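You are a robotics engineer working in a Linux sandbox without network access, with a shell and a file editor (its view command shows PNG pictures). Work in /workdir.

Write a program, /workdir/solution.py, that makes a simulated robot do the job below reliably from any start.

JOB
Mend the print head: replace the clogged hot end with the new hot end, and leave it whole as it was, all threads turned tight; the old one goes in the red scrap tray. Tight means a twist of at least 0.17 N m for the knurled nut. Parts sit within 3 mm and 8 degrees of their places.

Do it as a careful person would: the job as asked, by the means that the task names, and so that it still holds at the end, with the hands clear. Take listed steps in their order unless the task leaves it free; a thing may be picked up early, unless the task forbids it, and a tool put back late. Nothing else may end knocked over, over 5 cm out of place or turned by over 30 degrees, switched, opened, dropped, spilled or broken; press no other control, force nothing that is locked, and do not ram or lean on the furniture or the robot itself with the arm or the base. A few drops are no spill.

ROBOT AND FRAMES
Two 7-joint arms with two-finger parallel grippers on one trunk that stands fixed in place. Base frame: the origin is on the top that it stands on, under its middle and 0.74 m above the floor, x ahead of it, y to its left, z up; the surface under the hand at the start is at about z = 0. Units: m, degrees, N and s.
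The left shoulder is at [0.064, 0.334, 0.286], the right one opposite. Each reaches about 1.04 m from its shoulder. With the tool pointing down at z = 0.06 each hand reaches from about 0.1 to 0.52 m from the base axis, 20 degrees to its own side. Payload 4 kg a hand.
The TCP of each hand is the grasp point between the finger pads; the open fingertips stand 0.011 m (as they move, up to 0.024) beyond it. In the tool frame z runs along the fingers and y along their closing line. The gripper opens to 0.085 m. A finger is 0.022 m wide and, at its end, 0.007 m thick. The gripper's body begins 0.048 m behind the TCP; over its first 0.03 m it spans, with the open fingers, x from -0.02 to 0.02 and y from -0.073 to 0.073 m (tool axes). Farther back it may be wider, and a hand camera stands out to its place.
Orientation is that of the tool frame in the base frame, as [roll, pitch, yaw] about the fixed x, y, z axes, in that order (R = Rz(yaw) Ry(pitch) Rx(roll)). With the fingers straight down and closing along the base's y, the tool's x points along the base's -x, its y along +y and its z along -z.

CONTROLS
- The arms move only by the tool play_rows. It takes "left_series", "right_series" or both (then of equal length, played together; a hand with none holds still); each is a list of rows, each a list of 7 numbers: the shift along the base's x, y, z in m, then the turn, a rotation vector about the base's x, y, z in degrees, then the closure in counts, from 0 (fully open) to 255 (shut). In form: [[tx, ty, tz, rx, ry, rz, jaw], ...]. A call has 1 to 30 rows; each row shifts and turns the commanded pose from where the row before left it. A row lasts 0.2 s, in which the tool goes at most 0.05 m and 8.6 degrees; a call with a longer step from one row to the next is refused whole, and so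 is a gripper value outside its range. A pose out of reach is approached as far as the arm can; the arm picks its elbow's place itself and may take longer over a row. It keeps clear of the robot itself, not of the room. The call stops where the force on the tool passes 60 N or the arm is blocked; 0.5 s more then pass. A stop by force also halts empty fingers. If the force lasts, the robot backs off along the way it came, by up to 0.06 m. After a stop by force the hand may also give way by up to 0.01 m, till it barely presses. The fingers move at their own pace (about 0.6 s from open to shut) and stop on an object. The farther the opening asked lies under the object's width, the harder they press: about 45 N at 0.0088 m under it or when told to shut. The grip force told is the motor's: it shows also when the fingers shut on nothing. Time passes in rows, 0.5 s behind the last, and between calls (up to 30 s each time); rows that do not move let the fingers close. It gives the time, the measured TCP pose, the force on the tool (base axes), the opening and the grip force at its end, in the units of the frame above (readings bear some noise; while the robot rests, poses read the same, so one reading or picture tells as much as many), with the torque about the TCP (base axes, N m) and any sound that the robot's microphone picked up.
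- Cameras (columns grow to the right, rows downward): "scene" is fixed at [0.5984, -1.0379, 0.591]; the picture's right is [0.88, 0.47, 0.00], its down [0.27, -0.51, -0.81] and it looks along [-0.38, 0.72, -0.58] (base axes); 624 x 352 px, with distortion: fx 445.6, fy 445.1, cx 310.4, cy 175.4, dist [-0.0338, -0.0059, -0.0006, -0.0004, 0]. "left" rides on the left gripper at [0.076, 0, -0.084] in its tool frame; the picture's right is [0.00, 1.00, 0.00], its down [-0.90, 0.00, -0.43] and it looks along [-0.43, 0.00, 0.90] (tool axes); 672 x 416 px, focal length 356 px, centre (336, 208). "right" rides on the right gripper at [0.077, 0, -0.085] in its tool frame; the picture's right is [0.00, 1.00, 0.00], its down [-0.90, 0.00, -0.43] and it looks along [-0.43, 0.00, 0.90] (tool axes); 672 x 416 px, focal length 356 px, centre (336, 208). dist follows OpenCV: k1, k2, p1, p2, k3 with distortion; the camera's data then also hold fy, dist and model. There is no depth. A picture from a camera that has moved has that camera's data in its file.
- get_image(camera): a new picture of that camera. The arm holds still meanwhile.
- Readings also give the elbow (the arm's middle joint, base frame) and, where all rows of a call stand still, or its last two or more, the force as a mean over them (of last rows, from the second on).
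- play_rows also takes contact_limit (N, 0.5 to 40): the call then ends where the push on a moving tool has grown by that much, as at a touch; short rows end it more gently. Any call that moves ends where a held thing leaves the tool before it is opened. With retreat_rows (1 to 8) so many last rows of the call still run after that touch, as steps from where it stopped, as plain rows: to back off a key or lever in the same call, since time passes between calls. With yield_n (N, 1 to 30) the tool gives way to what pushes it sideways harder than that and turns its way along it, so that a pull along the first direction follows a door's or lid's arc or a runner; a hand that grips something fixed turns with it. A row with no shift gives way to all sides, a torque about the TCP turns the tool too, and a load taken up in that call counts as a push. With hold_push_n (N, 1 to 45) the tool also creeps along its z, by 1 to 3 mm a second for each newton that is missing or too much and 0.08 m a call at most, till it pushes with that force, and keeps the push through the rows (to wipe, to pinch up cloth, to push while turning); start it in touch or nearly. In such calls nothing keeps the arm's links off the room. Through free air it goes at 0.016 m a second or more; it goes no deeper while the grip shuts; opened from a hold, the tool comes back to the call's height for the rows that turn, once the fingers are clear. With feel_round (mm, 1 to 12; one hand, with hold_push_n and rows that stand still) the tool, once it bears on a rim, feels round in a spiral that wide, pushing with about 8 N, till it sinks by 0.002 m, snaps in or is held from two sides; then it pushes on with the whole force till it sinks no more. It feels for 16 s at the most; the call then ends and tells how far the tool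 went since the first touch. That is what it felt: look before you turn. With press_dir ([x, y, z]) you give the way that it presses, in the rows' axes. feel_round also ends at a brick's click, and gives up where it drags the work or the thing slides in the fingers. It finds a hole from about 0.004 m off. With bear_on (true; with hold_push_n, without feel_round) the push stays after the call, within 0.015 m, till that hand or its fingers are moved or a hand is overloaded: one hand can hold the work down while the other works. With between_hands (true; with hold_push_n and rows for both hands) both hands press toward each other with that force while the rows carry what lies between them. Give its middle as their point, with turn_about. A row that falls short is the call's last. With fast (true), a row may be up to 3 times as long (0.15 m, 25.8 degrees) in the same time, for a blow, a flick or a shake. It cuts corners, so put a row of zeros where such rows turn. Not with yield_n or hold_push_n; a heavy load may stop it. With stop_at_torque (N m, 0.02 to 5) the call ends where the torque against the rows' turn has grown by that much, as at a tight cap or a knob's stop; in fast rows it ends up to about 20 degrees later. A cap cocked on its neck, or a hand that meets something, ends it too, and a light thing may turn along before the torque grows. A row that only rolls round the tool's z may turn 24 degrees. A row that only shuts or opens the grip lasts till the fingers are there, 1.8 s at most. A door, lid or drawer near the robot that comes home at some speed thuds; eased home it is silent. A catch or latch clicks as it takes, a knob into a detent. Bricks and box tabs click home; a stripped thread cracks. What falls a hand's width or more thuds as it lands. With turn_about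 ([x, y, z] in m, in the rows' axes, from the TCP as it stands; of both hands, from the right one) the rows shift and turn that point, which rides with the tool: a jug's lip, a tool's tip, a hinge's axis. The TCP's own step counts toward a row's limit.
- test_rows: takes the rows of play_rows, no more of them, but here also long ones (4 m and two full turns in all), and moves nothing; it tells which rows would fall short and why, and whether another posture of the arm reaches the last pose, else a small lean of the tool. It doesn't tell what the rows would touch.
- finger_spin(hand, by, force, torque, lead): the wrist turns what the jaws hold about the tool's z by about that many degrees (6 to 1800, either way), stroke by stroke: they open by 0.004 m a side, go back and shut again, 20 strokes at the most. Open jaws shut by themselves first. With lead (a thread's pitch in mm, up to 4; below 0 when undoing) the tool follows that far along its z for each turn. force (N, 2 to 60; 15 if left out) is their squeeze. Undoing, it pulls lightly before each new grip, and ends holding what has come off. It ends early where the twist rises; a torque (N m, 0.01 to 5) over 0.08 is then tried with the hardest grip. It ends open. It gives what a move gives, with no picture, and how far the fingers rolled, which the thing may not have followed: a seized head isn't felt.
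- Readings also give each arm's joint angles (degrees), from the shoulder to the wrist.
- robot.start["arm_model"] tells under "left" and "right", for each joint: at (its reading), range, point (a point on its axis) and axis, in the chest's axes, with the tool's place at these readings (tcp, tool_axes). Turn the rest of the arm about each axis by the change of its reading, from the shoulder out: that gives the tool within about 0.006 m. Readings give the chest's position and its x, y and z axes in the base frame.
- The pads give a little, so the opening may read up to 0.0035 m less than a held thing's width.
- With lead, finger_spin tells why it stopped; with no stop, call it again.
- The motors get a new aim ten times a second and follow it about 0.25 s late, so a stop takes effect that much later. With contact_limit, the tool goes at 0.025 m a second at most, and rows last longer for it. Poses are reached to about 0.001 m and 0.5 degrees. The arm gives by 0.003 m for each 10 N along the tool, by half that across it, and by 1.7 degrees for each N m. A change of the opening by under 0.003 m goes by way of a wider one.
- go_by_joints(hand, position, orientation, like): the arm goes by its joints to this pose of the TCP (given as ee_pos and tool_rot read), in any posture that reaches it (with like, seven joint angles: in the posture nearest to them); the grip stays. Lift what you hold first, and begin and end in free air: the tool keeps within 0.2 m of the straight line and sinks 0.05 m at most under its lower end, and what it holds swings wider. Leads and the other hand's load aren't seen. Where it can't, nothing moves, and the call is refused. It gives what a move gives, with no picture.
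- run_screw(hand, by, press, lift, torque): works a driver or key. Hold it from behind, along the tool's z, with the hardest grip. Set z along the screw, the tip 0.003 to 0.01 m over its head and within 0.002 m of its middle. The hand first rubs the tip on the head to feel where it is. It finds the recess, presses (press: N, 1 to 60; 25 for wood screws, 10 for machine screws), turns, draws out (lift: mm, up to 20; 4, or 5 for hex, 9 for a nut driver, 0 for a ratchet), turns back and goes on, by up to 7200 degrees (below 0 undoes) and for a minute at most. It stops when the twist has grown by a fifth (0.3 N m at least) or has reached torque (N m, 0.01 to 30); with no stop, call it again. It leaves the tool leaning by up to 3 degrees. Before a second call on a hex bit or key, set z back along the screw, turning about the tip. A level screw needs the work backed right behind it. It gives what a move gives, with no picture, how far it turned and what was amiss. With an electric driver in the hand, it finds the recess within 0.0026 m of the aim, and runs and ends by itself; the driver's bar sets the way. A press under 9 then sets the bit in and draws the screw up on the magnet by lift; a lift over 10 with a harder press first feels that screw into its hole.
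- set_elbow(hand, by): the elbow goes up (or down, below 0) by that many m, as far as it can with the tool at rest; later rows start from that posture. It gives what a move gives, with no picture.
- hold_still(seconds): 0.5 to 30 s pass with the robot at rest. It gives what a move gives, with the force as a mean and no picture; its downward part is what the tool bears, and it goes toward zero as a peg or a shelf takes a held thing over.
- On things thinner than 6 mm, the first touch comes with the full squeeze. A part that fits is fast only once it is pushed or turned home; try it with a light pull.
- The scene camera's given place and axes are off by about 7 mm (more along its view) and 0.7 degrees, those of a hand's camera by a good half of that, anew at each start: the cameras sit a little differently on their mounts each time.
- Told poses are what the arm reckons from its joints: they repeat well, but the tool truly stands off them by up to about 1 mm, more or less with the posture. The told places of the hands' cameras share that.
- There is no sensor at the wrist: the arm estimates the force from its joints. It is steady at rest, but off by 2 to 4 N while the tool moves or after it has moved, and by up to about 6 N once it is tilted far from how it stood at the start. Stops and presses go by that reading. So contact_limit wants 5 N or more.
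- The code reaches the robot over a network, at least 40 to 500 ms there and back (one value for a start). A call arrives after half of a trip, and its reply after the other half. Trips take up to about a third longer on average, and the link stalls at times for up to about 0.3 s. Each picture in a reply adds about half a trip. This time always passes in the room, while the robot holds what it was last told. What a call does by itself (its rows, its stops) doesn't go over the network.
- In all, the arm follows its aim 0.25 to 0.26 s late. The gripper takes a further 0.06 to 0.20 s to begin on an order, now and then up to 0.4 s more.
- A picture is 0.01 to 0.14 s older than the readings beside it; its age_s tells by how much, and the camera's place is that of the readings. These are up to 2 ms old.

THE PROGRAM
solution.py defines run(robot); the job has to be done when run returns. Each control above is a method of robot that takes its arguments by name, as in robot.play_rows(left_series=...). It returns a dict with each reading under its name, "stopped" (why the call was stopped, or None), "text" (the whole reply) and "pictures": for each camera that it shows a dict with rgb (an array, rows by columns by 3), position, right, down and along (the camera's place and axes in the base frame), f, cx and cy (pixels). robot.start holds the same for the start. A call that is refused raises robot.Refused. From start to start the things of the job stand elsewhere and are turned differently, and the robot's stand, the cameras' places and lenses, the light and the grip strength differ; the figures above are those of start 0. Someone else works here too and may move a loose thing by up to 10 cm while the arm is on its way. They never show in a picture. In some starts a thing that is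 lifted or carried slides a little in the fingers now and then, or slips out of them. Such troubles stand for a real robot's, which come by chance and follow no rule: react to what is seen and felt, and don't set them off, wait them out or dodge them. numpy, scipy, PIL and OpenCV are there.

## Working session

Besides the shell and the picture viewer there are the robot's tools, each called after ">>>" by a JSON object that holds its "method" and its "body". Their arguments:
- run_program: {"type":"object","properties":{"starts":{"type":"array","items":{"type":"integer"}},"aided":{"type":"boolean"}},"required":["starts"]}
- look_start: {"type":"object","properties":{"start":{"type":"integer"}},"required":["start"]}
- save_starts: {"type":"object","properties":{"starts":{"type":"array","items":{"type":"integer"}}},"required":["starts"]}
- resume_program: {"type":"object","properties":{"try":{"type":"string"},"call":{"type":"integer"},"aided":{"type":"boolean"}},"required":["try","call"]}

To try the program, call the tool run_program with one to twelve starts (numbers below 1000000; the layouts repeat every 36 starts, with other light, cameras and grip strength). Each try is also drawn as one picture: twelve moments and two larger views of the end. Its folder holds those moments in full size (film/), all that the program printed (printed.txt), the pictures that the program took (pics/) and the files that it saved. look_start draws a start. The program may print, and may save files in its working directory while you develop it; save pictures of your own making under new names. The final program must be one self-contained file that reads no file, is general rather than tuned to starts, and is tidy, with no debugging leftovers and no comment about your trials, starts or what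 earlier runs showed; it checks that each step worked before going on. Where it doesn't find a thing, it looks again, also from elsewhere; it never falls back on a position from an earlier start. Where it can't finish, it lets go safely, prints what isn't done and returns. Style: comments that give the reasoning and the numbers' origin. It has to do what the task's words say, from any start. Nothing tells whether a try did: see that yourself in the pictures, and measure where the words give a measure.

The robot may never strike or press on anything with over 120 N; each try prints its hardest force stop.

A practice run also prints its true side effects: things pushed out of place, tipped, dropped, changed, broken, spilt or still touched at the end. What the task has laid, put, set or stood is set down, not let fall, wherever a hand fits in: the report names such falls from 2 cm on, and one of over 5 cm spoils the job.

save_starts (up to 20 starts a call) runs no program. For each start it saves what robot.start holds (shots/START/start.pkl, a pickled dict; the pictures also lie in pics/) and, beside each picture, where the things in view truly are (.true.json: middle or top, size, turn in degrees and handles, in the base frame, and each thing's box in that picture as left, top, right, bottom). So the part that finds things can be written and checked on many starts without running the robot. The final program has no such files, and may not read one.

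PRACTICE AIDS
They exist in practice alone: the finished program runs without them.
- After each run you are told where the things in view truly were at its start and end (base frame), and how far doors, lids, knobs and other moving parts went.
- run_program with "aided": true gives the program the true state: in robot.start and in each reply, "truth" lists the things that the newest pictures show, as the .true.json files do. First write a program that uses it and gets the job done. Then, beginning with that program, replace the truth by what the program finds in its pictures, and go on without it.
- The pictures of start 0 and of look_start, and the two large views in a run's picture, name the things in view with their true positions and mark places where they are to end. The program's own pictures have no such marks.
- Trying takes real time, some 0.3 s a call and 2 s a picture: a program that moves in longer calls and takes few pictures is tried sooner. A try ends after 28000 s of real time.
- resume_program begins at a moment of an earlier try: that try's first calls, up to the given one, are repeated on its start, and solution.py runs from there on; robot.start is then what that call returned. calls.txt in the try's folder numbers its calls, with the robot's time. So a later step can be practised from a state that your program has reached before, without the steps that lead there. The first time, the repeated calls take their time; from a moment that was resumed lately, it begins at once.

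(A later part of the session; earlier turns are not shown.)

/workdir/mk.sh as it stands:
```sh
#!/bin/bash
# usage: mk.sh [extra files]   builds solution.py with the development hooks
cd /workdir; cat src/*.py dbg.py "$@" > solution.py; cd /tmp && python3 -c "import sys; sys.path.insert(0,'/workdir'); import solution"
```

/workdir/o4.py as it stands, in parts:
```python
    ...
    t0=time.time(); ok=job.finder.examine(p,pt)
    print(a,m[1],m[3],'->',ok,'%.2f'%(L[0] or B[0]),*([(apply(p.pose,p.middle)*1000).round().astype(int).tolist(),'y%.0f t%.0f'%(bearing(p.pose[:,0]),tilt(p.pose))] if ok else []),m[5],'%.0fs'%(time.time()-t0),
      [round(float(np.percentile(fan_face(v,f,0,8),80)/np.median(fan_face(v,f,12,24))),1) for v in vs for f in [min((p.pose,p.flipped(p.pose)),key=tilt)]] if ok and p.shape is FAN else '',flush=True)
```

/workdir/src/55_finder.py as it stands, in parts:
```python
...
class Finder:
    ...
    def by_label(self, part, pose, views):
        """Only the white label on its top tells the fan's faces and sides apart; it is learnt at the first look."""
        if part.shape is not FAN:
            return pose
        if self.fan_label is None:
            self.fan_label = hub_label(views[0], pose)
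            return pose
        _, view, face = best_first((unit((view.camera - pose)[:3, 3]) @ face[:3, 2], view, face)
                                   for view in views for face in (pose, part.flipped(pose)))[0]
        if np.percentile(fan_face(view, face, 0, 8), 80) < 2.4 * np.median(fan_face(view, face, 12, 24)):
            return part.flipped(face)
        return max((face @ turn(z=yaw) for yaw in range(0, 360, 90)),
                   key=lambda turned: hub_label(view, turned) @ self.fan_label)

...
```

```bash
cd /workdir && cat src/60_handler.py src/70_job.py
```

```text
# ---------------------------------------------------------------------------
# Picking up, carrying and putting down
# ---------------------------------------------------------------------------

class Goal:
    """Poses in which a part may be put down, their costs, the arms that may do it, and
    whether the grip has to be square: upright and in the part's middle."""

    def __init__(self, poses, costs, arms, square=False):
        self.poses, self.costs = poses[np.isfinite(costs)], costs[np.isfinite(costs)]
        self.arms, self.square = arms, square


class Handler:
    def __init__(self, arms, room, mover, finder):
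        self.arms, self.room, self.mover, self.finder = arms, room, mover, finder

    def holder(self, part):
        return next((arm for arm in self.arms if arm.part is part), None)

    def account_for(self, part):
        if part.pose is None and not self.holder(part):
            self.finder.search(part)

    def efforts(self, arm, part, poses, grips):
        return self.room.effort(arm, poses[:, None] @ grips, part.opening, part)

    def stopover(self, part, goal, attitudes=(UPRIGHT,)):
        """The places on the table from which a part can be taken on to a goal, where it is upright."""
        spots, crowding = self.room.spots(part, attitudes)
        grips, onward = part.grips(UPRIGHT, [0] if goal.square else LEANS), np.full(len(spots), np.inf)
        for arm in goal.arms:
            give = (self.efforts(arm, part, goal.poses, grips) + goal.costs[:, None]).min(axis=0, initial=np.inf)
            take = self.efforts(arm, part, spots, grips[np.isfinite(give)])
            onward = np.c_[onward, take + give[np.isfinite(give)]].min(axis=1)
        return Goal(spots, onward + crowding + 4 * apart(spots, self.room.head), self.arms)

    def stages(self, part, goal):
        """The goal, then ever longer ways to it: by a change of grip or arm on the table, by two of
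        them, and for a fallen part by tipping it flat or standing it on its edge first."""
        yield goal
        for _ in range(2):
            goal = self.stopover(part, goal)
            yield goal
        if part.is_hot_end:
            spots, crowding = self.room.spots(part, TIPPING)
            yield Goal(raised(spots, 3 * MM), crowding + 4 * apart(spots, self.room.head), self.arms)
        else:
            yield self.stopover(part, goal, ON_EDGE)

    def bring(self, part, goal):
        """Carries a part until one hand holds it and can put it at the goal: (arm, pose there)."""
        for _ in range(6):
            to_choose_grip, to_choose_place = itertools.tee(self.stages(part, goal))
            arm = self.holder(part) or self.fetch(part, to_choose_grip)
            self.finder.measure_hold(arm)
            stage, pose = self.choose_place(arm, to_choose_place)
            if stage is goal:
                return arm, pose
            self.set_down(arm, pose)
        raise Trouble(f'no fitting grip on the {part.name} came about')

    def first_leg(self, part, pose, stages):
        """(arm, grip, stage, pose there) for the first carry of a part that lies in this pose, or None."""
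        takes = []
        slides = np.array([0, 1, -1]) * (0.005 if part.shape is NUT else 0.01)
        for arm, slide, lean in itertools.product(self.arms, slides, LEANS):
            # A part on its edge is also taken as it has to be held once it is upright.
            for attitude in [pose, UPRIGHT] if tilt(pose) > 45 else [pose]:
                grips = part.grips(attitude, [lean], slide)
                efforts = self.room.effort(arm, pose @ grips, part.opening, part) + 150 * abs(slide)
                takes += [(effort, arm, grip, lean or slide) for effort, grip in zip(efforts, grips) if effort < np.inf]
        for stage in stages if takes else ():
            legs = []
            for effort, arm, grip, askew in takes:
                if arm in stage.arms and len(stage.poses) and not (stage.square and askew):
                    costs = effort + stage.costs + self.room.effort(arm, stage.poses @ grip, part.opening, part)
                    legs.append((-costs.min(), arm, grip, stage, stage.poses[costs.argmin()]))
            if any(np.isfinite(leg[0]) for leg in legs):
                return best_first(legs)[0][1:]
        return None

    def keep_free(self, part, goal):
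        """Thinks a part's way to its goal through, so that nothing is laid where it needs room."""
        pose, stage, stages = part.pose, None, self.stages(part, goal)
        for _ in range(3):
            stages, these = itertools.tee(stages)
            leg = stage is not goal and self.first_leg(part, pose, these)
            if not leg:
                return
            _, grip, stage, there = leg
            balls = np.vstack([hand_balls(part.opening), part.balls(inverse(grip))])
            for tool in (pose @ grip, there @ grip):
                self.room.kept_free = np.vstack([self.room.kept_free, np.c_[apply(tool, balls[:, :3]), balls[:, 3]]])
            pose = there

    def places_near(self, arm):
        """Bare table for the held part: upright, or failing that as it hangs from the fingers."""
        for attitude in (UPRIGHT, downward(0) @ arm.hold):
            spots, crowding = self.room.spots(arm.part, [attitude])
            # Reckoned 10 mm high, in case it has slid up and the fingertips would stand lower.
            yield Goal(raised(spots, 0.01), crowding + 5 * apart(spots, arm.pose), [arm])

    def choose_place(self, arm, stages=()):
        """(stage, pose) for the first of the stages that the held part can be taken to, or else for the table."""
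        for stage in itertools.chain(stages, self.places_near(arm)):
            if arm in stage.arms and len(stage.poses) and (not stage.square or arm.part.held_square(arm.hold)):
                tools = stage.poses @ inverse(arm.hold)
                costs = stage.costs + self.room.effort(arm, tools, arm.part.opening)
                costs += angle_between(tools, arm.pose) / 300
                if np.isfinite(costs.min()):
                    return stage, stage.poses[costs.argmin()]
        raise Trouble(f'there is no place for the {arm.part.name} as it is held')

    def fetch(self, part, stages):
        """Picks a part up, after a fresh look at it, and returns the arm that has it."""
        self.account_for(part)
        planned, leg = part.pose, self.first_leg(part, part.pose, stages)
        if not leg:
            self.draw_out(part)
            raise part.lost('lay where no hand could take it')
        arm, grip, _, _ = leg
        self.finder.check(arm, part, planned @ grip)
        moved = np.linalg.norm(apply(part.pose, part.points) - apply(planned, part.points), axis=1).max()
        if moved > 0.012 or moved > 0.002 and np.isinf(self.room.effort(arm, part.pose @ grip, part.opening, part)):
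            raise Trouble(f'the {part.name} has moved')
        self.straddle(arm, part, part.pose @ grip)
        arm.open_to(0)
        if abs(arm.opening - np.ptp(part.shape.corners @ grip[:3, 1])) > 0.004:    # the pads give by up to 3.5 mm
            self.let_go(arm, part)
            raise part.lost('was missed by the fingers')
        self.lift(arm, part, inverse(grip))
        return arm

    def way_to_open(self, part):
        """The slide over the table, never toward anything near, after which a part is easiest to take."""
        room = self.room
        slides = np.array([shift(*step) for radius in (0.02, 0.04, 0.06) for step in circle(radius)])
        poses, blocks = slides @ part.pose, room.blocks(part) + room.posts()
        gaps = np.array([clearances(blocks, on_the_way, part.balls(UPRIGHT)).min(axis=0)
                         for on_the_way in np.linspace(part.pose, poses, 5)])
        efforts = np.hstack([self.efforts(arm, part, poses, part.grips(part.pose)) for arm in self.arms])
        costs = efforts.min(axis=1, initial=10) - 50 * gaps[-1].clip(max=0.04) + 10 * apart(poses, room.head)
        costs += 20 * np.any(np.diff(gaps.clip(max=0.005), axis=0) < 0, axis=0) + 20 * (gaps[2] <= 0)
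        costs += 10 * (room.bare.margin(apply(poses, part.middle[None]))[:, 0] < 0.01)
        return slides[costs.argmin()]

    def draw_out(self, part):
        """Slides a part that no grip reaches toward open table, under the shut fingertips."""
        arm = self.mover.nearer_arm(part.pose[:3, 3])
        self.finder.check(arm, part, arm.pose)
        slide, middle = self.way_to_open(part), apply(part.pose, part.middle)
        to_top = apply(part.pose, part.shape.corners)[:, 2].max() - middle[2]
        tools = np.array([shift(*middle + UP * to_top) @ downward(heading, lean) @ shift(z=-tip_reach(0))
                          for heading in range(0, 360, 30) for lean in LEANS])
        costs = np.array([self.room.effort(arm, np.array([tools, slide @ tools]), 0, part).sum(axis=0)
                          for arm in self.arms])
        if np.isinf(costs.min()):
            raise part.lost('is out of reach')
        arm, tool = self.arms[costs.min(axis=1).argmin()], tools[costs.min(axis=0).argmin()]
        arm.open_to(0)
        self.mover.travel(arm, raised(tool, 0.015), tool)
        self.lower(arm, raised(tool, -to_top), 0.8 * MM)
        pressed = raised(arm.pose, -2 * MM)    # 7 N
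        arm.play(paced(line, [arm.pose, pressed, slide @ pressed], 3 * MM), contact_limit=20)
        arm.move(raised(arm.pose, 0.03), 0.008)

    def headroom(self, part, pose):
        """How far a part, or the open fingers, must rise from there to be clear of it and the studs."""
        heights = apply(pose, part.shape.corners)[:, 2]
        top = STUD_TIP_Z * MM if apart(pose, self.room.head) < 0.06 else 0
        return max(top, heights.max()) - heights.min() + 0.004

    def straddle(self, arm, part, tool):
        """Lowers the open fingers on both sides of a part."""
        above = raised(tool, self.headroom(part, part.pose))
        arm.set_jaw(part.opening)
        self.mover.travel(arm, above, tool)
        arm.settle(above)
        if arm.move(tool, 4 * MM, contact_limit=TOUCH + 2) and arm.pose[2, 3] > tool[2, 3] + 2 * MM:
            arm.move(above)
            raise part.lost('does not let the fingers down beside it')
        arm.settle(tool)

    def lift(self, arm, part, hold):
        rise = self.headroom(part, part.pose) + 0.002
        arm.part, arm.gripped, arm.hold, part.pose = part, hold, hold, None
        free = self.way_out(arm)
        if arm.play(paced(line, [arm.pose, free, raised(free, rise)], 4 * MM), contact_limit=15):
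            part.pose = arm.pose @ hold
            self.let_go(arm, part)
            raise Trouble(f'the {part.name} is caught')

    def way_out(self, arm):
        """Where the hand goes first with a part: a little aside, if it lies under the carriage plate's edge."""
        if (arm.pose @ arm.hold)[2, 3] > 0.026:
            return raised(arm.pose, 2 * MM)
        steps = np.vstack([(0, 0)] + [circle(radius * MM, corners=12) for radius in (5, 10, 20)])
        tools = np.array([shift(*step, 2 * MM) for step in steps]) @ arm.pose
        return tools[clearances(self.room.blocks(), tools, arm.balls()).min(axis=0).clip(max=4 * MM).argmax()]

    def let_go(self, arm, part):
        """Opens, draws the fingers back along themselves, so that neither hooks under the part, and rises."""
        arm.part = None
        arm.open_to(max(part.opening, min(arm.opening + 0.008, WIDE_OPEN)))
        back = arm.pose @ shift(z=-0.012)
        arm.play(paced(line, [arm.pose, back, raised(back, self.headroom(part, part.pose) - 0.006)], 0.008))

    def set_down(self, arm, pose, floor=0.0, last_look=None):
        """Lowers the held part until it is felt to stand, and lets go."""
        part, tool = arm.part, pose @ inverse(arm.hold)
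        self.mover.travel(arm, raised(tool, 0.025), tool)
        view = self.finder.measure_hold(arm)
        if last_look:
            last_look(view)
        tool = raised(arm.pose, floor - apply(arm.pose @ arm.hold, part.shape.corners)[:, 2].min())
        early = all(self.lower(arm, tool, feel=0.022) > 7 * MM for _ in range(2))
        part.pose = lying(part.shape, pose, apply(arm.pose @ arm.hold, (part.shape.low + part.shape.high) / 2), floor)
        self.let_go(arm, part)
        if early:
            self.room.uneven.append(pose)
            raise part.lost('came to stand on something')
        if abs(wrap(tilt(pose), 90)) > 10:
            raise part.lost('was tipped and has to be looked for')

    def set_aside(self, arm):
        self.set_down(arm, self.choose_place(arm)[1])

    def lower(self, arm, tool, step=3 * MM, feel=0.009):
        """Goes down to a touch at about this pose, and tells how far above it the hand stopped.

        A stop comes 0.25 s late and each mm beyond a touch adds 3 N, so the end is taken slowly.
        """
        if not arm.move(raised(tool, 3 * MM), step, contact_limit=TOUCH):
            arm.move(raised(arm.pose, -feel), 0.8 * MM, contact_limit=TOUCH)
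        return arm.pose[2, 3] - tool[2, 3]


# ---------------------------------------------------------------------------
# The job
# ---------------------------------------------------------------------------

PITCH = 0.8                # mm: the studs are M5
THREAD_START = 5 * MM      # a nut's collar is unthreaded, so it drops on to this far above its seat
SNUG, TIGHT = 0.25, 0.36   # N m; twice the 0.17 asked for, as the twist is only estimated
FORK_HEIGHT = 9 * MM       # a hot end first meets its seat this far above it


class Job:
    def __init__(self, robot):
        self.robot = robot
        self.arms = [Arm(robot, 'left'), Arm(robot, 'right')]
        self.room = Room(self.arms)
        self.mover = Mover(self.arms, self.room)
        self.finder = Finder(self.room, self.mover)
        self.handler = Handler(self.arms, self.room, self.mover, self.finder)
        self.worker = None    # the arm that works on the head
        for arm in self.arms:
            view = View(robot.start['pictures'][arm.name], arm)
            arm.mount = rough_mount([view])
            calibrate(arm, [view])

    def steps(self):
        """(what, method, arguments...) in the leaflet's order. Each can be begun again after trouble."""
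        room = self.room
        stack = [room.guard, room.fan, room.clamp]
        return ([('find the things', self.survey), ('measure the head', self.measure_head),
                 ('find ways for the hot ends', self.plan_ahead)]
                + [(f'take off the {part.name}', self.take_off, part) for part in room.nuts + stack]
                + [('see how the hot end lies', self.find_old), ('scrap the clogged hot end', self.scrap_old)]
                + [(f'fit the {part.name}', self.fit, part) for part in [room.new] + stack[::-1]]
                + [(f'screw on the {nut.name}', self.screw_on, nut) for nut in room.nuts]
                + [(f'tighten the {nut.name}', self.tighten, nut) for nut in room.nuts]
                + [('look the head over', self.inspect), ('see that the old hot end is still in the tray', self.scrap_old)])

    def survey(self):
        """Finds the head, the leaflet, bare table, the tray and the new hot end from high up."""
        room = self.room
        scene = View(self.robot.start['pictures']['scene'])
        in_scene = find_heads([scene])[:2]
        # Failing the scene camera, a hand looks round between the trunk and where the hands began.
        hands = np.mean([self.robot.start[f'{arm.name}_ee_pos'] for arm in self.arms], axis=0)
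        views = self.find_head(in_scene + [shift(*0.6 * hands)])
        # The scene camera's told place is off by centimetres at the table; the head shows by how much.
        if in_scene and apart(room.head, in_scene[0]) < 0.08:
            scene.told = shift(*(room.head - in_scene[0])[:3, 3]) @ scene.told
        likeness, leaflet = find_leaflet(views + [scene], room.head[:3, 3])
        if likeness < 1:
            raise Trouble('the leaflet, which the hands must avoid, was not found')
        room.set_leaflet(leaflet)
        for arm in self.arms:
            self.mover.make_room(arm, room.head)
        room.bare = BareTable(views, room.head, room.posts(self.worker))
        self.finder.find_tray(itertools.chain([views], self.finder.wide_views(room.head)))
        found = self.finder.glimpses(room.new, views, STANDING)
        room.new.last_seen = room.head
        if found and found[0][0] > 0.5:
            room.new.pose = room.new.plainest(found[0][1])
        self.handler.account_for(room.new)

    def find_head(self, guesses):
        """Looks round over each guess until it has views from right over the head, and returns them."""
        for _ in range(len(guesses) + 2):
            guess = guesses.pop(0)
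            self.share_work(guess)
            views = self.mover.look_round(guess[:3, 3])
            self.worker.mount = rough_mount(views)
            calibrate(self.worker, views)
            heads = find_heads(views)[:1]
            if heads and apart(heads[0], guess) < 0.1 and self.mover.nearer_arm(heads[0][:3, 3]) is self.worker:
                self.room.set_head(calibrate(self.worker, views, heads[0]))
                self.share_work(self.room.head)
                return views
            guesses = heads + guesses + [guess]
        raise Trouble('the print head was not found')

    def share_work(self, head):
        """The arm that is at ease over the head works on it; one that stands right beside it swings out."""
        self.worker = self.mover.nearer_arm(head[:3, 3])
        for arm in self.arms:
            if apart(shift(*arm.shoulder), head) < 0.35:
                self.mover.make_room(arm, head)

    def views_of_head(self):
        """Three close views from all round: errors of the mount then stand apart from the head's place."""
        arm, middle = self.worker, apply(self.room.head, UP * 0.06)
        return [self.mover.look_at(arm, middle, downward(bearing(middle - arm.shoulder) + twist), backs=(0.08, 0.12))
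                for twist in arm.nearest_first((-110, 0, 110))]

    def measure_head(self):
        views = self.views_of_head()
        for _ in range(2):
            self.room.set_head(calibrate(self.worker, views, self.room.head))
        if min(view.support(HEAD, self.room.head, view.fingers) for view in views) < 0.45:
            self.survey()
            raise Trouble('the close views of the head do not agree')
        self.room.set_head(min((self.room.head @ turn(z=yaw) for yaw in (0, 180)),
                               key=lambda head: nozzle_brightness(views, head)))

    def seat_goal(self, part):
        return Goal(part.seat[None], np.zeros(1), [self.worker], square=True)

    def tray_goal(self):
        poses = self.room.tray @ np.array([lying(OLD_HOT_END, attitude, place, TRAY_FLOOR) for attitude in STANDING
                                           for place in itertools.product((0, -0.015, 0.015), repeat=2)])
        margins = self.room.margin_in_tray(poses)
        return Goal(poses, np.where(margins > 0.006, -50 * margins, np.inf), self.arms)

    def plan_ahead(self):
        """Little of the table is in reach of both arms, and the hot ends change hands there."""
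        room = self.room
        for part in room.parts[:-2]:    # the head will be open by then
            part.pose = None
        self.handler.keep_free(room.old, self.tray_goal())
        self.handler.keep_free(room.new, self.seat_goal(room.new))
        room.set_head(room.head)

    def take_off(self, part):
        """Takes a part off the head and lays it where it is easy to take up again."""
        self.handler.account_for(part)
        if part.on_stud():
            self.unscrew(part)
        self.handler.set_down(*self.handler.bring(part, self.handler.stopover(part, self.seat_goal(part))))

    def straddle_nut(self, nut, twist):
        """Strokes are about 150 degrees long, so the wrist begins wound the other way."""
        axis = nut.seat[:3, 3]
        tool = shift(*axis) @ downward(bearing(axis - self.worker.shoulder) + twist)
        self.handler.straddle(self.worker, nut, at_height(tool, (nut.pose @ nut.grips(UPRIGHT, [0])[0])[2, 3]))

    def unscrew(self, nut):
        """Ends with the nut in the hand. Its six turns take three calls."""
        arm = self.worker
        self.straddle_nut(nut, -20)
        for _ in range(4):
            arm.spin(by=-1800, force=30, lead=-PITCH)
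            if 'come off' in arm.stopped:
                arm.set_jaw(0)
                return self.handler.lift(arm, nut, inverse(nut.grips(UPRIGHT, [0])[0]))
        self.handler.let_go(arm, nut)
        self.finder.check(arm, nut, arm.pose)
        raise Trouble(f'the {nut.name} has not come off')

    def find_old(self):
        """The bared old hot end shows beyond doubt which way round the new one has to lie."""
        room, arm, old = self.room, self.worker, self.room.old
        view = self.mover.look_at(arm, apply(old.seat, old.middle), arm.pose, old, (0.09, 0.13))
        sighting = Sighting(room, old, [view])
        old.pose = old.seat = room.new.seat = max((old.seat @ turn(z=yaw) for yaw in (0, 180)),
                                                  key=lambda seat: sighting.fitted(seat, [1, 1, 0, 0, 0, 1])[0])

    def scrap_old(self):
        room, old = self.room, self.room.old

        def in_tray():
            return room.margin_in_tray(old.pose) > -0.003 and apply(old.pose, old.middle)[2] < 0.022

        def tray_is_there(view):
            self.finder.check_tray(view)
            if room.margin_in_tray(pose) < 0.003 or arm.pose is not view.tool:
                raise Trouble('the tray has moved')

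        self.handler.account_for(old)
        arm = self.mover.nearer_arm(room.tray[:3, 3])
        if old.pose is None or not in_tray():
            arm, pose = self.handler.bring(old, self.tray_goal())
            self.handler.set_down(arm, pose, TRAY_FLOOR, tray_is_there)
        try:
            self.finder.check_tray(self.finder.check(arm, old, arm.pose))
        except Trouble:
            self.finder.find_tray(self.finder.wide_views(room.tray))    # both may have been moved together
            raise
        if not in_tray():
            raise old.lost('is not in the tray')

    def insert(self, part, pose):
        """Lowers a part to this pose in the head and keeps hold of it.

        The studs' chamfers take up 1.4 mm. If it stands on something all the same, it is
        lifted, measured again and tried in a ring round the aim.
        """
        arm, _ = self.handler.bring(part, self.seat_goal(part))
        clear = self.handler.headroom(part, pose)
        meets = FORK_HEIGHT if part is self.room.new else STUD_TIP_Z * MM - pose[2, 3]
        self.mover.travel(arm, raised(pose @ inverse(arm.hold), clear + 0.006))
        for offset in [(0, 0), (0, 0), *circle(1 * MM, corners=6)]:
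            self.finder.measure_hold(arm)
            if not part.held_square(arm.hold):
                break
            tool = pose @ shift(*offset) @ inverse(arm.hold)
            if not arm.home_in(raised(tool, meets + 1 * MM)) and self.handler.lower(arm, tool, 1.5 * MM) < 3 * MM:
                part.pose = pose
                return
            arm.move(at_height(arm.pose, max(arm.pose[2, 3], tool[2, 3] + meets) + 0.007), 4 * MM)
        # A new grip from the table is a fresh start.
        self.handler.set_aside(arm)
        raise Trouble(f'the {part.name} did not go in')

    def fit(self, part):
        self.handler.account_for(part)
        if not part.seated():
            self.insert(part, part.seat)
            self.handler.let_go(self.worker, part)
        self.finder.check(self.worker, part, self.worker.pose)
        if not part.seated():
            raise part.lost('does not sit in its place')

    def screw_on(self, nut):
        arm = self.worker
        self.handler.account_for(nut)
        if nut.on_stud():
            self.straddle_nut(nut, 120)
        else:
            self.insert(nut, raised(nut.seat, THREAD_START))
            arm.part = None    # the stud has it between the strokes
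        for _ in range(4):
            resisted = arm.spin(by=1800, lead=PITCH, torque=SNUG)
            if resisted or arm.pose[2, 3] - tip_reach(nut.width) < nut.seat[2, 3] + 1 * MM:
                break
        nut.pose = nut.seat
        self.handler.let_go(arm, nut)
        self.finder.check(arm, nut, arm.pose)
        if not nut.seated():
            if resisted and nut.on_stud():    # it has started crooked
                self.unscrew(nut)
            raise Trouble(f'the {nut.name} is not down on the guard')

    def tighten(self, nut):
        """Tight is what meets the full twist, and then does so again within 30 degrees.

        A light squeeze keeps a quick stroke from stripping the thread; if the pads skid, it is raised.
        """
        arm = self.worker
        self.handler.account_for(nut)
        self.straddle_nut(nut, 90)
        tight = all(any(arm.spin(by=by, force=force, lead=PITCH, torque=TIGHT) for force in (15, 22))
                    for by in (360, 30))
        self.handler.let_go(arm, nut)
        if not tight:
            raise Trouble(f'the {nut.name} is not tight yet')

    def inspect(self):
        room, views = self.room, self.views_of_head()
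        for part in room.nuts + [room.guard]:
            likeness, part.pose = Sighting(room, part, views).fitted(part.pose, [1, 1, 1, 2, 2, 2])
            if likeness < RECOGNISED or not part.seated():
                raise Trouble(f'the {part.name} does not sit in its place')

    def attempt(self, action, *arguments):
        """Tries a step up to twelve times; every fourth time, poses that were refused get a new chance."""
        for count in range(12):
            for arm in self.arms if count % 4 == 0 else ():
                arm.refused.clear()
            try:
                return action(*arguments)
            except (Trouble, self.robot.Refused) as trouble:
                print(f'Trouble: {trouble}.')
        raise Trouble('a step failed twelve times')

    def withdraw(self):
        """Puts down whatever is still held and takes both hands out of the way."""
        for arm in sorted(self.arms, key=lambda arm: arm.resting):
            if arm.part:
                self.handler.set_aside(arm)
            self.mover.rest(arm)


def run(robot):
    job = Job(robot)
    steps = job.steps()
    try:
        while steps:
            job.attempt(*steps[0][1:])
            steps.pop(0)
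        print('The print head is mended and the clogged hot end is in the scrap tray.')
    except Exception as error:    # whatever it was, the hands still have to let go
        print(f'Given up: {error}. Not done: {"; ".join(step[0] for step in steps)}.')
    try:
        job.attempt(job.withdraw)
    except Trouble:
        print('Not done: take the hands clear.')
```

```bash
cd /workdir && cat dbg.py; cat pa.sh; cat xdrop.py; cat lg.sh; cat pv.py
```

```text
# ======================= development hooks =======================
import pickle, time, os, sys, traceback
RESUME = None
np.set_printoptions(suppress=True)
_log = open('log.txt', 'w')
def log(*a): print(*a, file=_log, flush=True)
def ps(T):
    return 'None' if T is None else '%s y%.1f t%.1f' % ((T[:3, 3] * 1000).round(1).tolist(), bearing(T[:, 0]), tilt(T))
def hs(H):
    R = H @ turn(x=180); return '%s lean %.1f roll %.1f' % ((H[:3, 3] * 1000).round(2).tolist(), np.degrees(np.arctan2(R[0, 2], R[2, 2])), np.degrees(np.arcsin(R[1, 2])))
class Spy:
    def __init__(s, r): s.r = r; s.start = r.start; s.Refused = r.Refused; s.n = 0; s.t = 0; s.truth = None; s.pics = 0; s.wall = 1
    def __reduce__(s): return (_spy, ())
    def __getattr__(s, n):
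        if n.startswith('__'): raise AttributeError(n)
        def f(**k):
            o = getattr(s.r, n)(**k); s.n += 1; s.t = o.get('time') or s.t; s.last = o
            if 'left_elbow' in o and 'JOB' in globals(): s.wall = min(s.wall, JOB.room.wall @ np.r_[o['left_elbow'], 1])
            if n == 'get_image': s.truth = o.get('truth'); s.pics += 1; s.pic = o['pictures'][k['camera']]
            else:
                ex = [x for x in o['text'].split('\n') if not x.startswith(('left_', 'right_', 'chest', 'time', 'every row')) and 'joints allow' not in x]
                h = k.get('hand') or ('left' if 'left_series' in k else 'right')
                if ex: log('      #%d t%.0f %s' % (s.n, s.t, n), '; '.join(ex).replace("the force on the tool changed by as much as was asked; the commanded pose now lies on the row's line, as far along as the tool got", 'touch')[:260], *([o[h + '_ee_pos'], 'w', o[h + '_grip_width'], 'F', o[h + '_force'], 'T', o[h + '_wrist_torque']] if 'left_force' in o else []))
            return o
        return f
def _spy(): return SPY
def hook(owner, name, after=None, before=None):
    old = owner[name] if isinstance(owner, dict) else getattr(owner, name)
    def new(*a, **k):
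        if before: before(*a, **k)
        t0 = time.process_time(); r = old(*a, **k)
        if after: after(r, time.process_time() - t0, *a, **k)
        return r
    new.__name__ = name
    owner.__setitem__(name, new) if isinstance(owner, dict) else setattr(owner, name, new)
def _pic(v, dt, arm):
    v.n = SPY.pics; p = dict(SPY.pic); p['rgb'] = cv2.imencode('.png', p['rgb'])[1]
    pickle.dump(dict(pic=p, job=JOB, arm=arm, truth=SPY.truth), open('p%03d.pkl' % v.n, 'wb'))
hook(Arm, 'picture', _pic)
def _fit(r, dt, s, pose, *a):
    if len(s.views) == 1: log('      tracked p%d like %.2f (ov %.2f sup %.2f) moved %s %.1f deg' % (s.views[0].n, r[0], s.overlap(r[1]), s.support(r[1]), ((r[1] - pose)[:3, 3] * 1000).round(1), angle_between(r[1], pose)))
hook(Sighting, 'tracked', _fit)
hook(Finder, 'measure_hold', lambda r, dt, s, arm, *a: log('    hold', arm.part.name, hs(arm.hold), 'like %.2f' % _BF[0]))
hook(Finder, 'check', lambda r, dt, s, arm, part, *a: log('    check', part.name, ps(part.pose), '| seat', ps(None if part.seat is None else inverse(part.seat) @ part.pose)))
_NAME={'first nut':'knurled nut','second nut':'knurled nut','fan guard':'fan guard','fan':'head fan','clamp':'hot end clamp','clogged hot end':'clogged hot end','new hot end':'hot end'}
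_CEN={'clogged hot end':[0,-.0078,.008],'new hot end':[0,-.0044,.008]}
def _true(part, near):
    T = SPY.truth or []; T = T['things'] if isinstance(T, dict) else T
    t = [t for t in T if t['name'] == _NAME[part.name]]
    if not t: return 'unseen'
    t = min(t, key=lambda t: np.linalg.norm(t['centre'] - near)); return 'TRUE %s y%s t%s' % ([round(c * 1000) for c in t['centre']], t.get('yaw'), t.get('tilt', 0))
def _exam(r, dt, s, part, pt):
    c = apply(part.pose, np.array(_CEN.get(part.name, part.middle))) if r else pt
    log('    examine p%d' % SPY.pics, part.name, r, '%.2f' % _BF[0], (c * 1000).round().astype(int).tolist(), 'y%.0f t%.0f' % (bearing(part.pose[:, 0]), tilt(part.pose)) if r else '', _true(part, c), 'cpu %.1f' % dt)
hook(Finder, 'examine', _exam)
_BF = [0]
def _bf(r, dt, e):
    if r: _BF[0] = r[0][0]
hook(globals(), 'best_first', _bf)
hook(Finder, 'check_tray', lambda r, dt, s, v: log('    tray', ps(s.room.tray)))
hook(Arm, 'home_in', lambda r, dt, arm, g: log('    homed', r, ((arm.pose - g)[:3, 3] * 1000).round(1)))
hook(Finder, 'find_tray', lambda r, dt, s, v: log('    tray', ps(s.room.tray)))
def _lab(r, dt, s, part, pose, views):
    view = views[0]
    if part.shape is FAN and tilt(pose) < 20: log('    label', [round(float(hub_label(view, pose @ turn(z=y)) @ s.fan_label), 2) for y in range(0, 360, 90)], 'ratio %.1f' % (np.percentile(fan_face(view, pose, 0, 8), 80) / np.median(fan_face(view, pose, 12, 24))))
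hook(Arm, 'raise_elbow', lambda r, dt, a, by: log('      elbow after %.0f' % a.stray_swivel(), SPY.last[a.name + '_ee_pos']), lambda a, by: log('      elbow', a.name, 'by %.3f stray %.0f usual %.0f' % (by, a.stray_swivel(), a.usual_swivel(a.pose[None])[0]), a.pose[:3, 3]))
hook(Finder, 'by_label', _lab)
hook(Handler, 'way_to_open', lambda r, dt, s, part: log('    DRAG', part.name, ps(part.pose), r[:2, 3].round(3)))
hook(Handler, 'first_leg', lambda r, dt, s, part, pose, *a: log('    no grip', part.name, ps(pose)) if r is None else log('    grip', part.name, r[0].name, r[0].posture(pose @ r[1]).round(2), 'to', ps(r[3]), 'cpu %.1f' % dt))
hook(Handler, 'choose_place', lambda r, dt, s, arm, *a: log('    place', ps(r[1]), len(r[0].poses), 'cpu %.1f' % dt))
hook(Handler, 'lower', lambda r, dt, s, arm, tool, *a, **k: log('    lower short %.1f off %s' % (r * 1000, ((arm.pose - tool)[:2, 3] * 1000).round(1))))
hook(Handler, 'lift', before=lambda s, arm, part, hold: log('    lift', part.name, 'w', arm.opening, hs(hold)))
hook(globals(), 'find_leaflet', lambda r, dt, *a: log('    leaflet %.2f' % r[0], ps(r[1]), 'cpu %.1f' % dt))
hook(globals(), 'calibrate', lambda r, dt, arm, views, head=None: r is None or log('    head', ps(r), 'mount', (arm.mount[:3, 3] * 1000).round(1), 'sup', [round(v.support(HEAD, r, v.fingers), 2) for v in views]))
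def _played(r, dt, arm, path, **k):
    d, a = np.linalg.norm((arm.pose - path[-1])[:3, 3]), angle_between(arm.pose, path[-1])
    if not r and (d > 0.003 or a > 2): log('      OFF after play #%d' % SPY.n, arm.name, ((arm.pose - path[-1])[:3, 3] * 1000).round(1), '%.1f deg' % a, len(path), SPY.last[arm.name + '_joint angles'], SPY.last[arm.name + '_force'])
hook(Arm, 'play', _played)
hook(Arm, 'open_to', lambda r, dt, arm, o: o or log('    shut #%d' % SPY.n, arm.opening, SPY.last[arm.name + '_grip_force']))
_print = print
def print(*a, **k):
    _print(*a, **k)
    if 'file' not in k: _print('PRINT', *a, file=_log, flush=True)
_shapes = {k: v for k, v in globals().items() if isinstance(v, Shape)}
def _shape(k): return _shapes[k]
Shape.__reduce__ = lambda s: (_shape, ([k for k, v in _shapes.items() if v is s][0],))
import types
_m = types.ModuleType('sol'); sys.modules['sol'] = _m
for _k, _v in list(globals().items()):
    if getattr(_v, '__module__', None) == __name__ and isinstance(_v, (type, types.FunctionType)): _v.__module__ = 'sol'; setattr(_m, _k, _v)
_init, _steps, _attempt, _run = Job.__init__, Job.steps, Job.attempt, run
def init(s, robot):
    global JOB
    if RESUME: s.__dict__.update(pickle.load(open(RESUME, 'rb')).__dict__); s.room.arms = s.arms; s.room.__dict__.pop('posts', 0)
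    else: _init(s, robot); s.done = 0
    JOB = s
def attempt(s, action, *a):
    log('STEP', s.done, action.__name__, *[p.name for p in a], 'call', SPY.n, 't %.0f' % SPY.t, 'cpu %.0f' % time.process_time())
    pickle.dump(s, open('job%02d.pkl' % s.done, 'wb'))
    try: r = _attempt(s, action, *a)
    except Exception: log(traceback.format_exc()); raise
    s.done += 1
    return r
Job.__init__, Job.attempt, Job.steps = init, attempt, lambda s: _steps(s)[s.done:]
def run(robot):
    global SPY
    SPY = Spy(robot)
    try: _run(SPY)
    except SystemExit: pass
    except Exception: log(traceback.format_exc()); raise
    import resource; log('END %d MB' % (resource.getrusage(0).ru_maxrss // 1000), 'wall %.3f' % SPY.wall, 'call', SPY.n, 't %.0f' % SPY.t, 'cpu %.0f' % time.process_time())
export OMP_NUM_THREADS=1 OPENBLAS_NUM_THREADS=1; cd /workdir; python3 plan.py all 0 > /tmp/pa0 2>&1 & python3 plan.py all 1 > /tmp/pa1 2>&1; wait; cat /tmp/pa0 /tmp/pa1 | sort -n -s | cut -c1-420
# development only: opens the fingers now and then, to practise finding dropped parts
_rng = np.random.default_rng(int(time.time() * 1000) % 100000 + os.getpid()); _play0 = Arm.play; _DROPS = {}
def _play(arm, path, **k):
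    if arm.part and len(path) > 3 and _DROPS.get(JOB.done, 0) < 1 and _rng.random() < 0.012 * len(path):
        _DROPS[JOB.done] = 1; n = _rng.integers(2, len(path))
        if _play0(arm, path[:n], **k): return True
        log('DROP', arm.part.name, ps(arm.pose @ arm.hold)); jaw = arm.jaw
        arm.set_jaw(arm.opening + 0.006); _play0(arm, path[n - 1:n + 2]); arm.jaw = jaw
        return _play0(arm, [arm.pose] * 3) or _play0(arm, [arm.pose] + list(path[n + 2:]), **k)
    return _play0(arm, path, **k)
_play.__name__ = 'play'; Arm.play = _play
# usage: lg.sh run pattern before after [max]
grep -v "^      tracked p[0-9]* like 0.[6-9]" /workdir/runs/$1/log.txt | sed 's/play_rows stopped: stopped//; s/(left hand)//; s/(right hand)//; s/; the commanded pose is now the measured one//; s/ T \[.*//; s/ cpu [0-9.]*$//; s/^ *//; s/row \([0-9]*\)\(, [0-9]*\)* (row/(row/' | grep -m${5:-1} -B$3 -A$4 -E "$2" | cut -c1-210
"""helpers to load pictures of runs as Views"""
exec(open('/workdir/plan.py').read().split('def make')[0])
def load(run,n):
    d=pickle.load(open(f'{run}/p{n:03d}.pkl','rb')); p=d['pic']; p['rgb']=cv2.imdecode(p['rgb'],1); v=View(p,d['arm']); v.job=d['job']; v.truth=d['truth']; v.n=n; return v
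```

```bash
cd /workdir && nproc && sed -i 's/(apply(p.pose,p.middle)\*1000)/(apply(p.pose,np.array({"clogged hot end":[0,-.0078,.008],"new hot end":[0,-.0044,.008]}.get(p.name,p.middle)))*1000)/' o4.py && export OMP_NUM_THREADS=1 && (timeout 550 python3 o4.py 025_0:60 025_31:73 025_14:50 025_17:35 025_17:115 025_17:95 025_17:137 > /tmp/a 2>&1 & timeout 550 python3 o4.py 025_31:29 025_31:23 025_3:52 025_14:160 025_14:111 025_0:128 023_84:46 025_1:89 > /tmp/b 2>&1; wait); cat /tmp/a /tmp/b
```

```text
2
025_0:60 clogged hot end 0.64 -> True 0.71 [352, -268, 8] y3 t1 TRUE [352, -268, 8] y3.0 t0 7s 
025_31:73 clogged hot end 0.64 -> True 0.70 [367, -256, 11] y-6 t90 TRUE [368, -256, 11] y-42.0 t90 8s 
025_14:50 clogged hot end 0.69 -> True 0.74 [254, -281, 48] y-57 t76 TRUE [253, -283, 50] y-45.0 t76 7s 
025_17:35 fan 0.71 -> True 0.83 [145, -151, 6] y157 t0 TRUE [146, -152, 8] y-23.0 t0 5s [6.4, 7.4, 6.9]
025_17:115 fan 0.49 -> True 0.88 [350, -219, 6] y-2 t0 TRUE [350, -219, 8] y88.0 t0 5s [6.5, 7.1, 6.4]
025_17:95 fan 0.80 -> True 0.81 [262, -279, 66] y-135 t180 TRUE [261, -279, 66] y135.0 t180 7s [2.5, 1.7, 1.7]
025_17:137 fan 0.57 -> False 0.00 TRUE [350, -219, 8] y88.0 t0 4s 
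025_31:29 fan 0.78 -> True 0.89 [98, -138, 8] y-124 t0 TRUE [98, -138, 8] y-34.0 t0 5s [7.1, 7.1, 7.1]
025_31:23 fan 0.42 -> True 0.88 [98, -138, 8] y56 t0 TRUE [98, -138, 8] y-34.0 t0 5s [7.3, 7.3, 7.1]
025_3:52 fan 0.45 -> False 0.43 TRUE [184, -294, 19] y-91.0 t152 4s 
025_14:160 fan 0.75 -> True 0.85 [75, -181, 20] y-61 t6 TRUE [75, -182, 20] y-61.0 t6 5s [4.9, 5.0, 5.8]
025_14:111 fan 0.48 -> True 0.86 [75, -182, 20] y29 t6 TRUE [75, -182, 20] y-61.0 t6 5s [5.0, 4.9, 5.7]
025_0:128 fan guard 0.92 -> True 0.93 [240, -154, 13] y-63 t22 TRUE [240, -153, 13] y-62.0 t159 4s 
023_84:46 fan 0.65 -> False 0.27 TRUE [353, -352, 8] y-90.0 t0 5s 
025_1:89 fan 0.79 -> True 0.87 [213, -67, 7] y-32 t0 TRUE [213, -66, 8] y-32.0 t0 4s [5.9, 7.1, 7.0]
```

```bash
cd /workdir && sed -i 's/< 2.4 \* np.median(fan_face/< 3.4 * np.median(fan_face/' src/55_finder.py && grep -n "3.4 \*" src/55_finder.py && ./mk.sh && timeout 570 bash pa.sh | cut -c1-260
```

```text
120:        if np.percentile(fan_face(view, face, 0, 8), 80) < 3.4 * np.median(fan_face(view, face, 12, 24)):
0 clo:L0(1.7) >38,-25 clo:R0(0.6) >49,-50 new:R30(0.9) >37,-24 new:L0(0.3) > [path strain 1.45] 12s 
1 clo:L0(1.7) >24,-11 clo:R10(0.7) >50,-50 new:L0(0.4) > [path strain 1.40] [path strain 1.45] 12s 
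2 clo:L0(1.7) >17,-9 clo:R10(0.6) >28,-46 new:R10(0.5) >18,-7 new:L0(0.4) > [path strain 1.45] 10s 
3 clo:L0(1.7) >22,-9 clo:R10(0.5) >50,-50 new:R50(3.2) >25,-14 new:L0(0.3) > [path strain 1.40] [path strain 1.45] 11s 
4 clo:L0(1.8) >29,-16 clo:R10(0.6) >41,-44 new:R40(1.1) >30,-19 new:L0(0.4) > 12s 
5 clo:L0(1.7) >39,-22 clo:R0(0.4) >48,-51 new:L0(1.4) > [path strain 1.45] 12s 
6 clo:L0(1.7) >24,-14 clo:R20(0.7) >23,-44 new:L0(0.7) > [path strain 1.45] 12s 
7 clo:L0(1.7) >26,-14 clo:R10(0.6) >44,-53 new:R20(0.7) >26,-14 new:L0(0.3) > [path strain 1.40] 10s 
8 clo:L0(1.7) >39,-23 clo:R0(0.5) >36,-49 new:L0(1.0) >37,-24 new:L0(0.3) > [path strain 1.45] 14s 
9 clo:L0(1.7) >41,-23 clo:R0(0.4) >49,-50 new:L0(1.1) > [path strain 1.45] 13s 
10 clo:L0(1.7) >38,-27 new:L0(0.3) > 9s 
11 clo:L0(1.7) >32,-16 clo:R10(0.5) >48,-51 new:L0(0.6) > [path strain 1.45] 10s 
12 clo:L0(1.7) >8,-18 new:L0(1.3) > 9s 
13 clo:L0(1.7) >39,-23 clo:R0(0.5) >46,-37 new:R10(0.5) >38,-23 new:L0(0.3) > [path strain 1.45] 14s 
14 clo:L0(1.7) >13,-14 clo:R20(1.0) >30,-52 new:R20(0.7) >13,-14 new:L0(0.4) > [path strain 1.40] 9s 
15 clo:L0(1.7) >30,-16 clo:R20(0.7) >26,-44 new:L0(0.5) > [path strain 1.45] 11s 
16 clo:L0(1.7) >40,-29 new:L10(0.7) >15,0 new:L0(0.4) > [path strain 1.40] [path strain 1.45] 11s 
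17 clo:L0(1.7) >36,-25 clo:R10(0.5) >41,-55 new:R30(0.9) >37,-26 new:L0(0.5) > [path strain 1.45] 13s 
18 clo:L0(1.7) >36,-23 clo:R10(0.5) >50,-50 new:L10(0.9) >36,-23 new:L0(0.3) > [path strain 1.45] 14s 
19 clo:L0(1.7) >39,-25 clo:R0(0.5) >49,-50 new:R0(0.3) >39,-24 new:L0(0.4) > [path strain 1.45] 15s 
20 clo:L0(1.7) >38,-25 clo:R0(0.6) >46,-42 new:R30(0.9) >38,-25 new:L0(0.4) > 14s 
21 clo:L0(1.7) >38,-25 clo:R0(0.6) >41,-55 new:R20(0.9) >38,-25 new:L0(0.5) > [path strain 1.40] 10s 
22 clo:L0(1.7) >38,-25 clo:R0(0.6) >49,-50 new:L0(0.3) > 11s 
23 clo:L0(1.7) >36,-27 clo:R10(0.5) >44,-45 new:L0(0.3) > [path strain 1.45] 10s 
24 clo:L0(1.7) >31,-14 clo:R10(0.6) >50,-50 new:L0(0.4) > [path strain 1.45] 13s 
25 clo:L0(1.7) >31,-14 clo:R10(0.6) >41,-56 new:R10(0.5) >29,-18 new:L0(0.3) > [path strain 1.45] 14s 
26 clo:L0(1.7) >15,-7 clo:R10(0.5) >48,-47 new:R40(1.1) >13,-10 new:L0(0.3) > [path strain 1.40] 9s 
27 clo:L0(1.7) >19,-9 clo:R10(0.5) >45,-52 new:R30(1.1) >13,-15 new:L0(0.5) > 9s 
28 clo:L0(1.8) >34,-27 clo:R20(0.7) >30,-42 new:L20(2.2) >37,-27 new:L0(0.8) > 8s 
29 clo:L0(1.7) >30,-18 clo:R10(0.5) >35,-54 new:L0(0.3) > [path strain 1.40] [path strain 1.45] 12s 
30 clo:L0(1.7) >36,-27 clo:R20(0.7) >23,-41 new:R10(0.5) >36,-27 new:L0(0.6) > 9s 
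31 clo:L0(1.7) >33,-21 clo:R10(0.5) >42,-46 new:R10(0.5) >32,-18 new:L0(0.5) > [path strain 1.42] 12s 
32 clo:L0(1.7) >21,0 clo:R0(0.4) >39,-54 new:R50(1.5) >38,-25 new:L0(0.5) > 12s 
33 clo:L0(1.7) >12,-7 clo:R10(0.7) >50,-50 new:L20(2.3) >12,-7 new:L0(0.5) > 9s 
34 clo:L0(1.7) >13,-9 clo:R10(0.8) >50,-50 new:R10(0.5) >13,-9 new:L0(0.4) > 8s 
35 clo:L0(1.7) >28,-17 clo:R10(0.5) >45,-39 new:R10(0.5) >28,-17 new:L0(0.5) > [path strain 1.45] 13s 
```

```bash
cd /workdir && ./mk.sh && grep -c xdrop solution.py; tail -3 solution.py
```

```text
0
    except SystemExit: pass
    except Exception: log(traceback.format_exc()); raise
    import resource; log('END %d MB' % (resource.getrusage(0).ru_maxrss // 1000), 'wall %.3f' % SPY.wall, 'call', SPY.n, 't %.0f' % SPY.t, 'cpu %.0f' % time.process_time())
```

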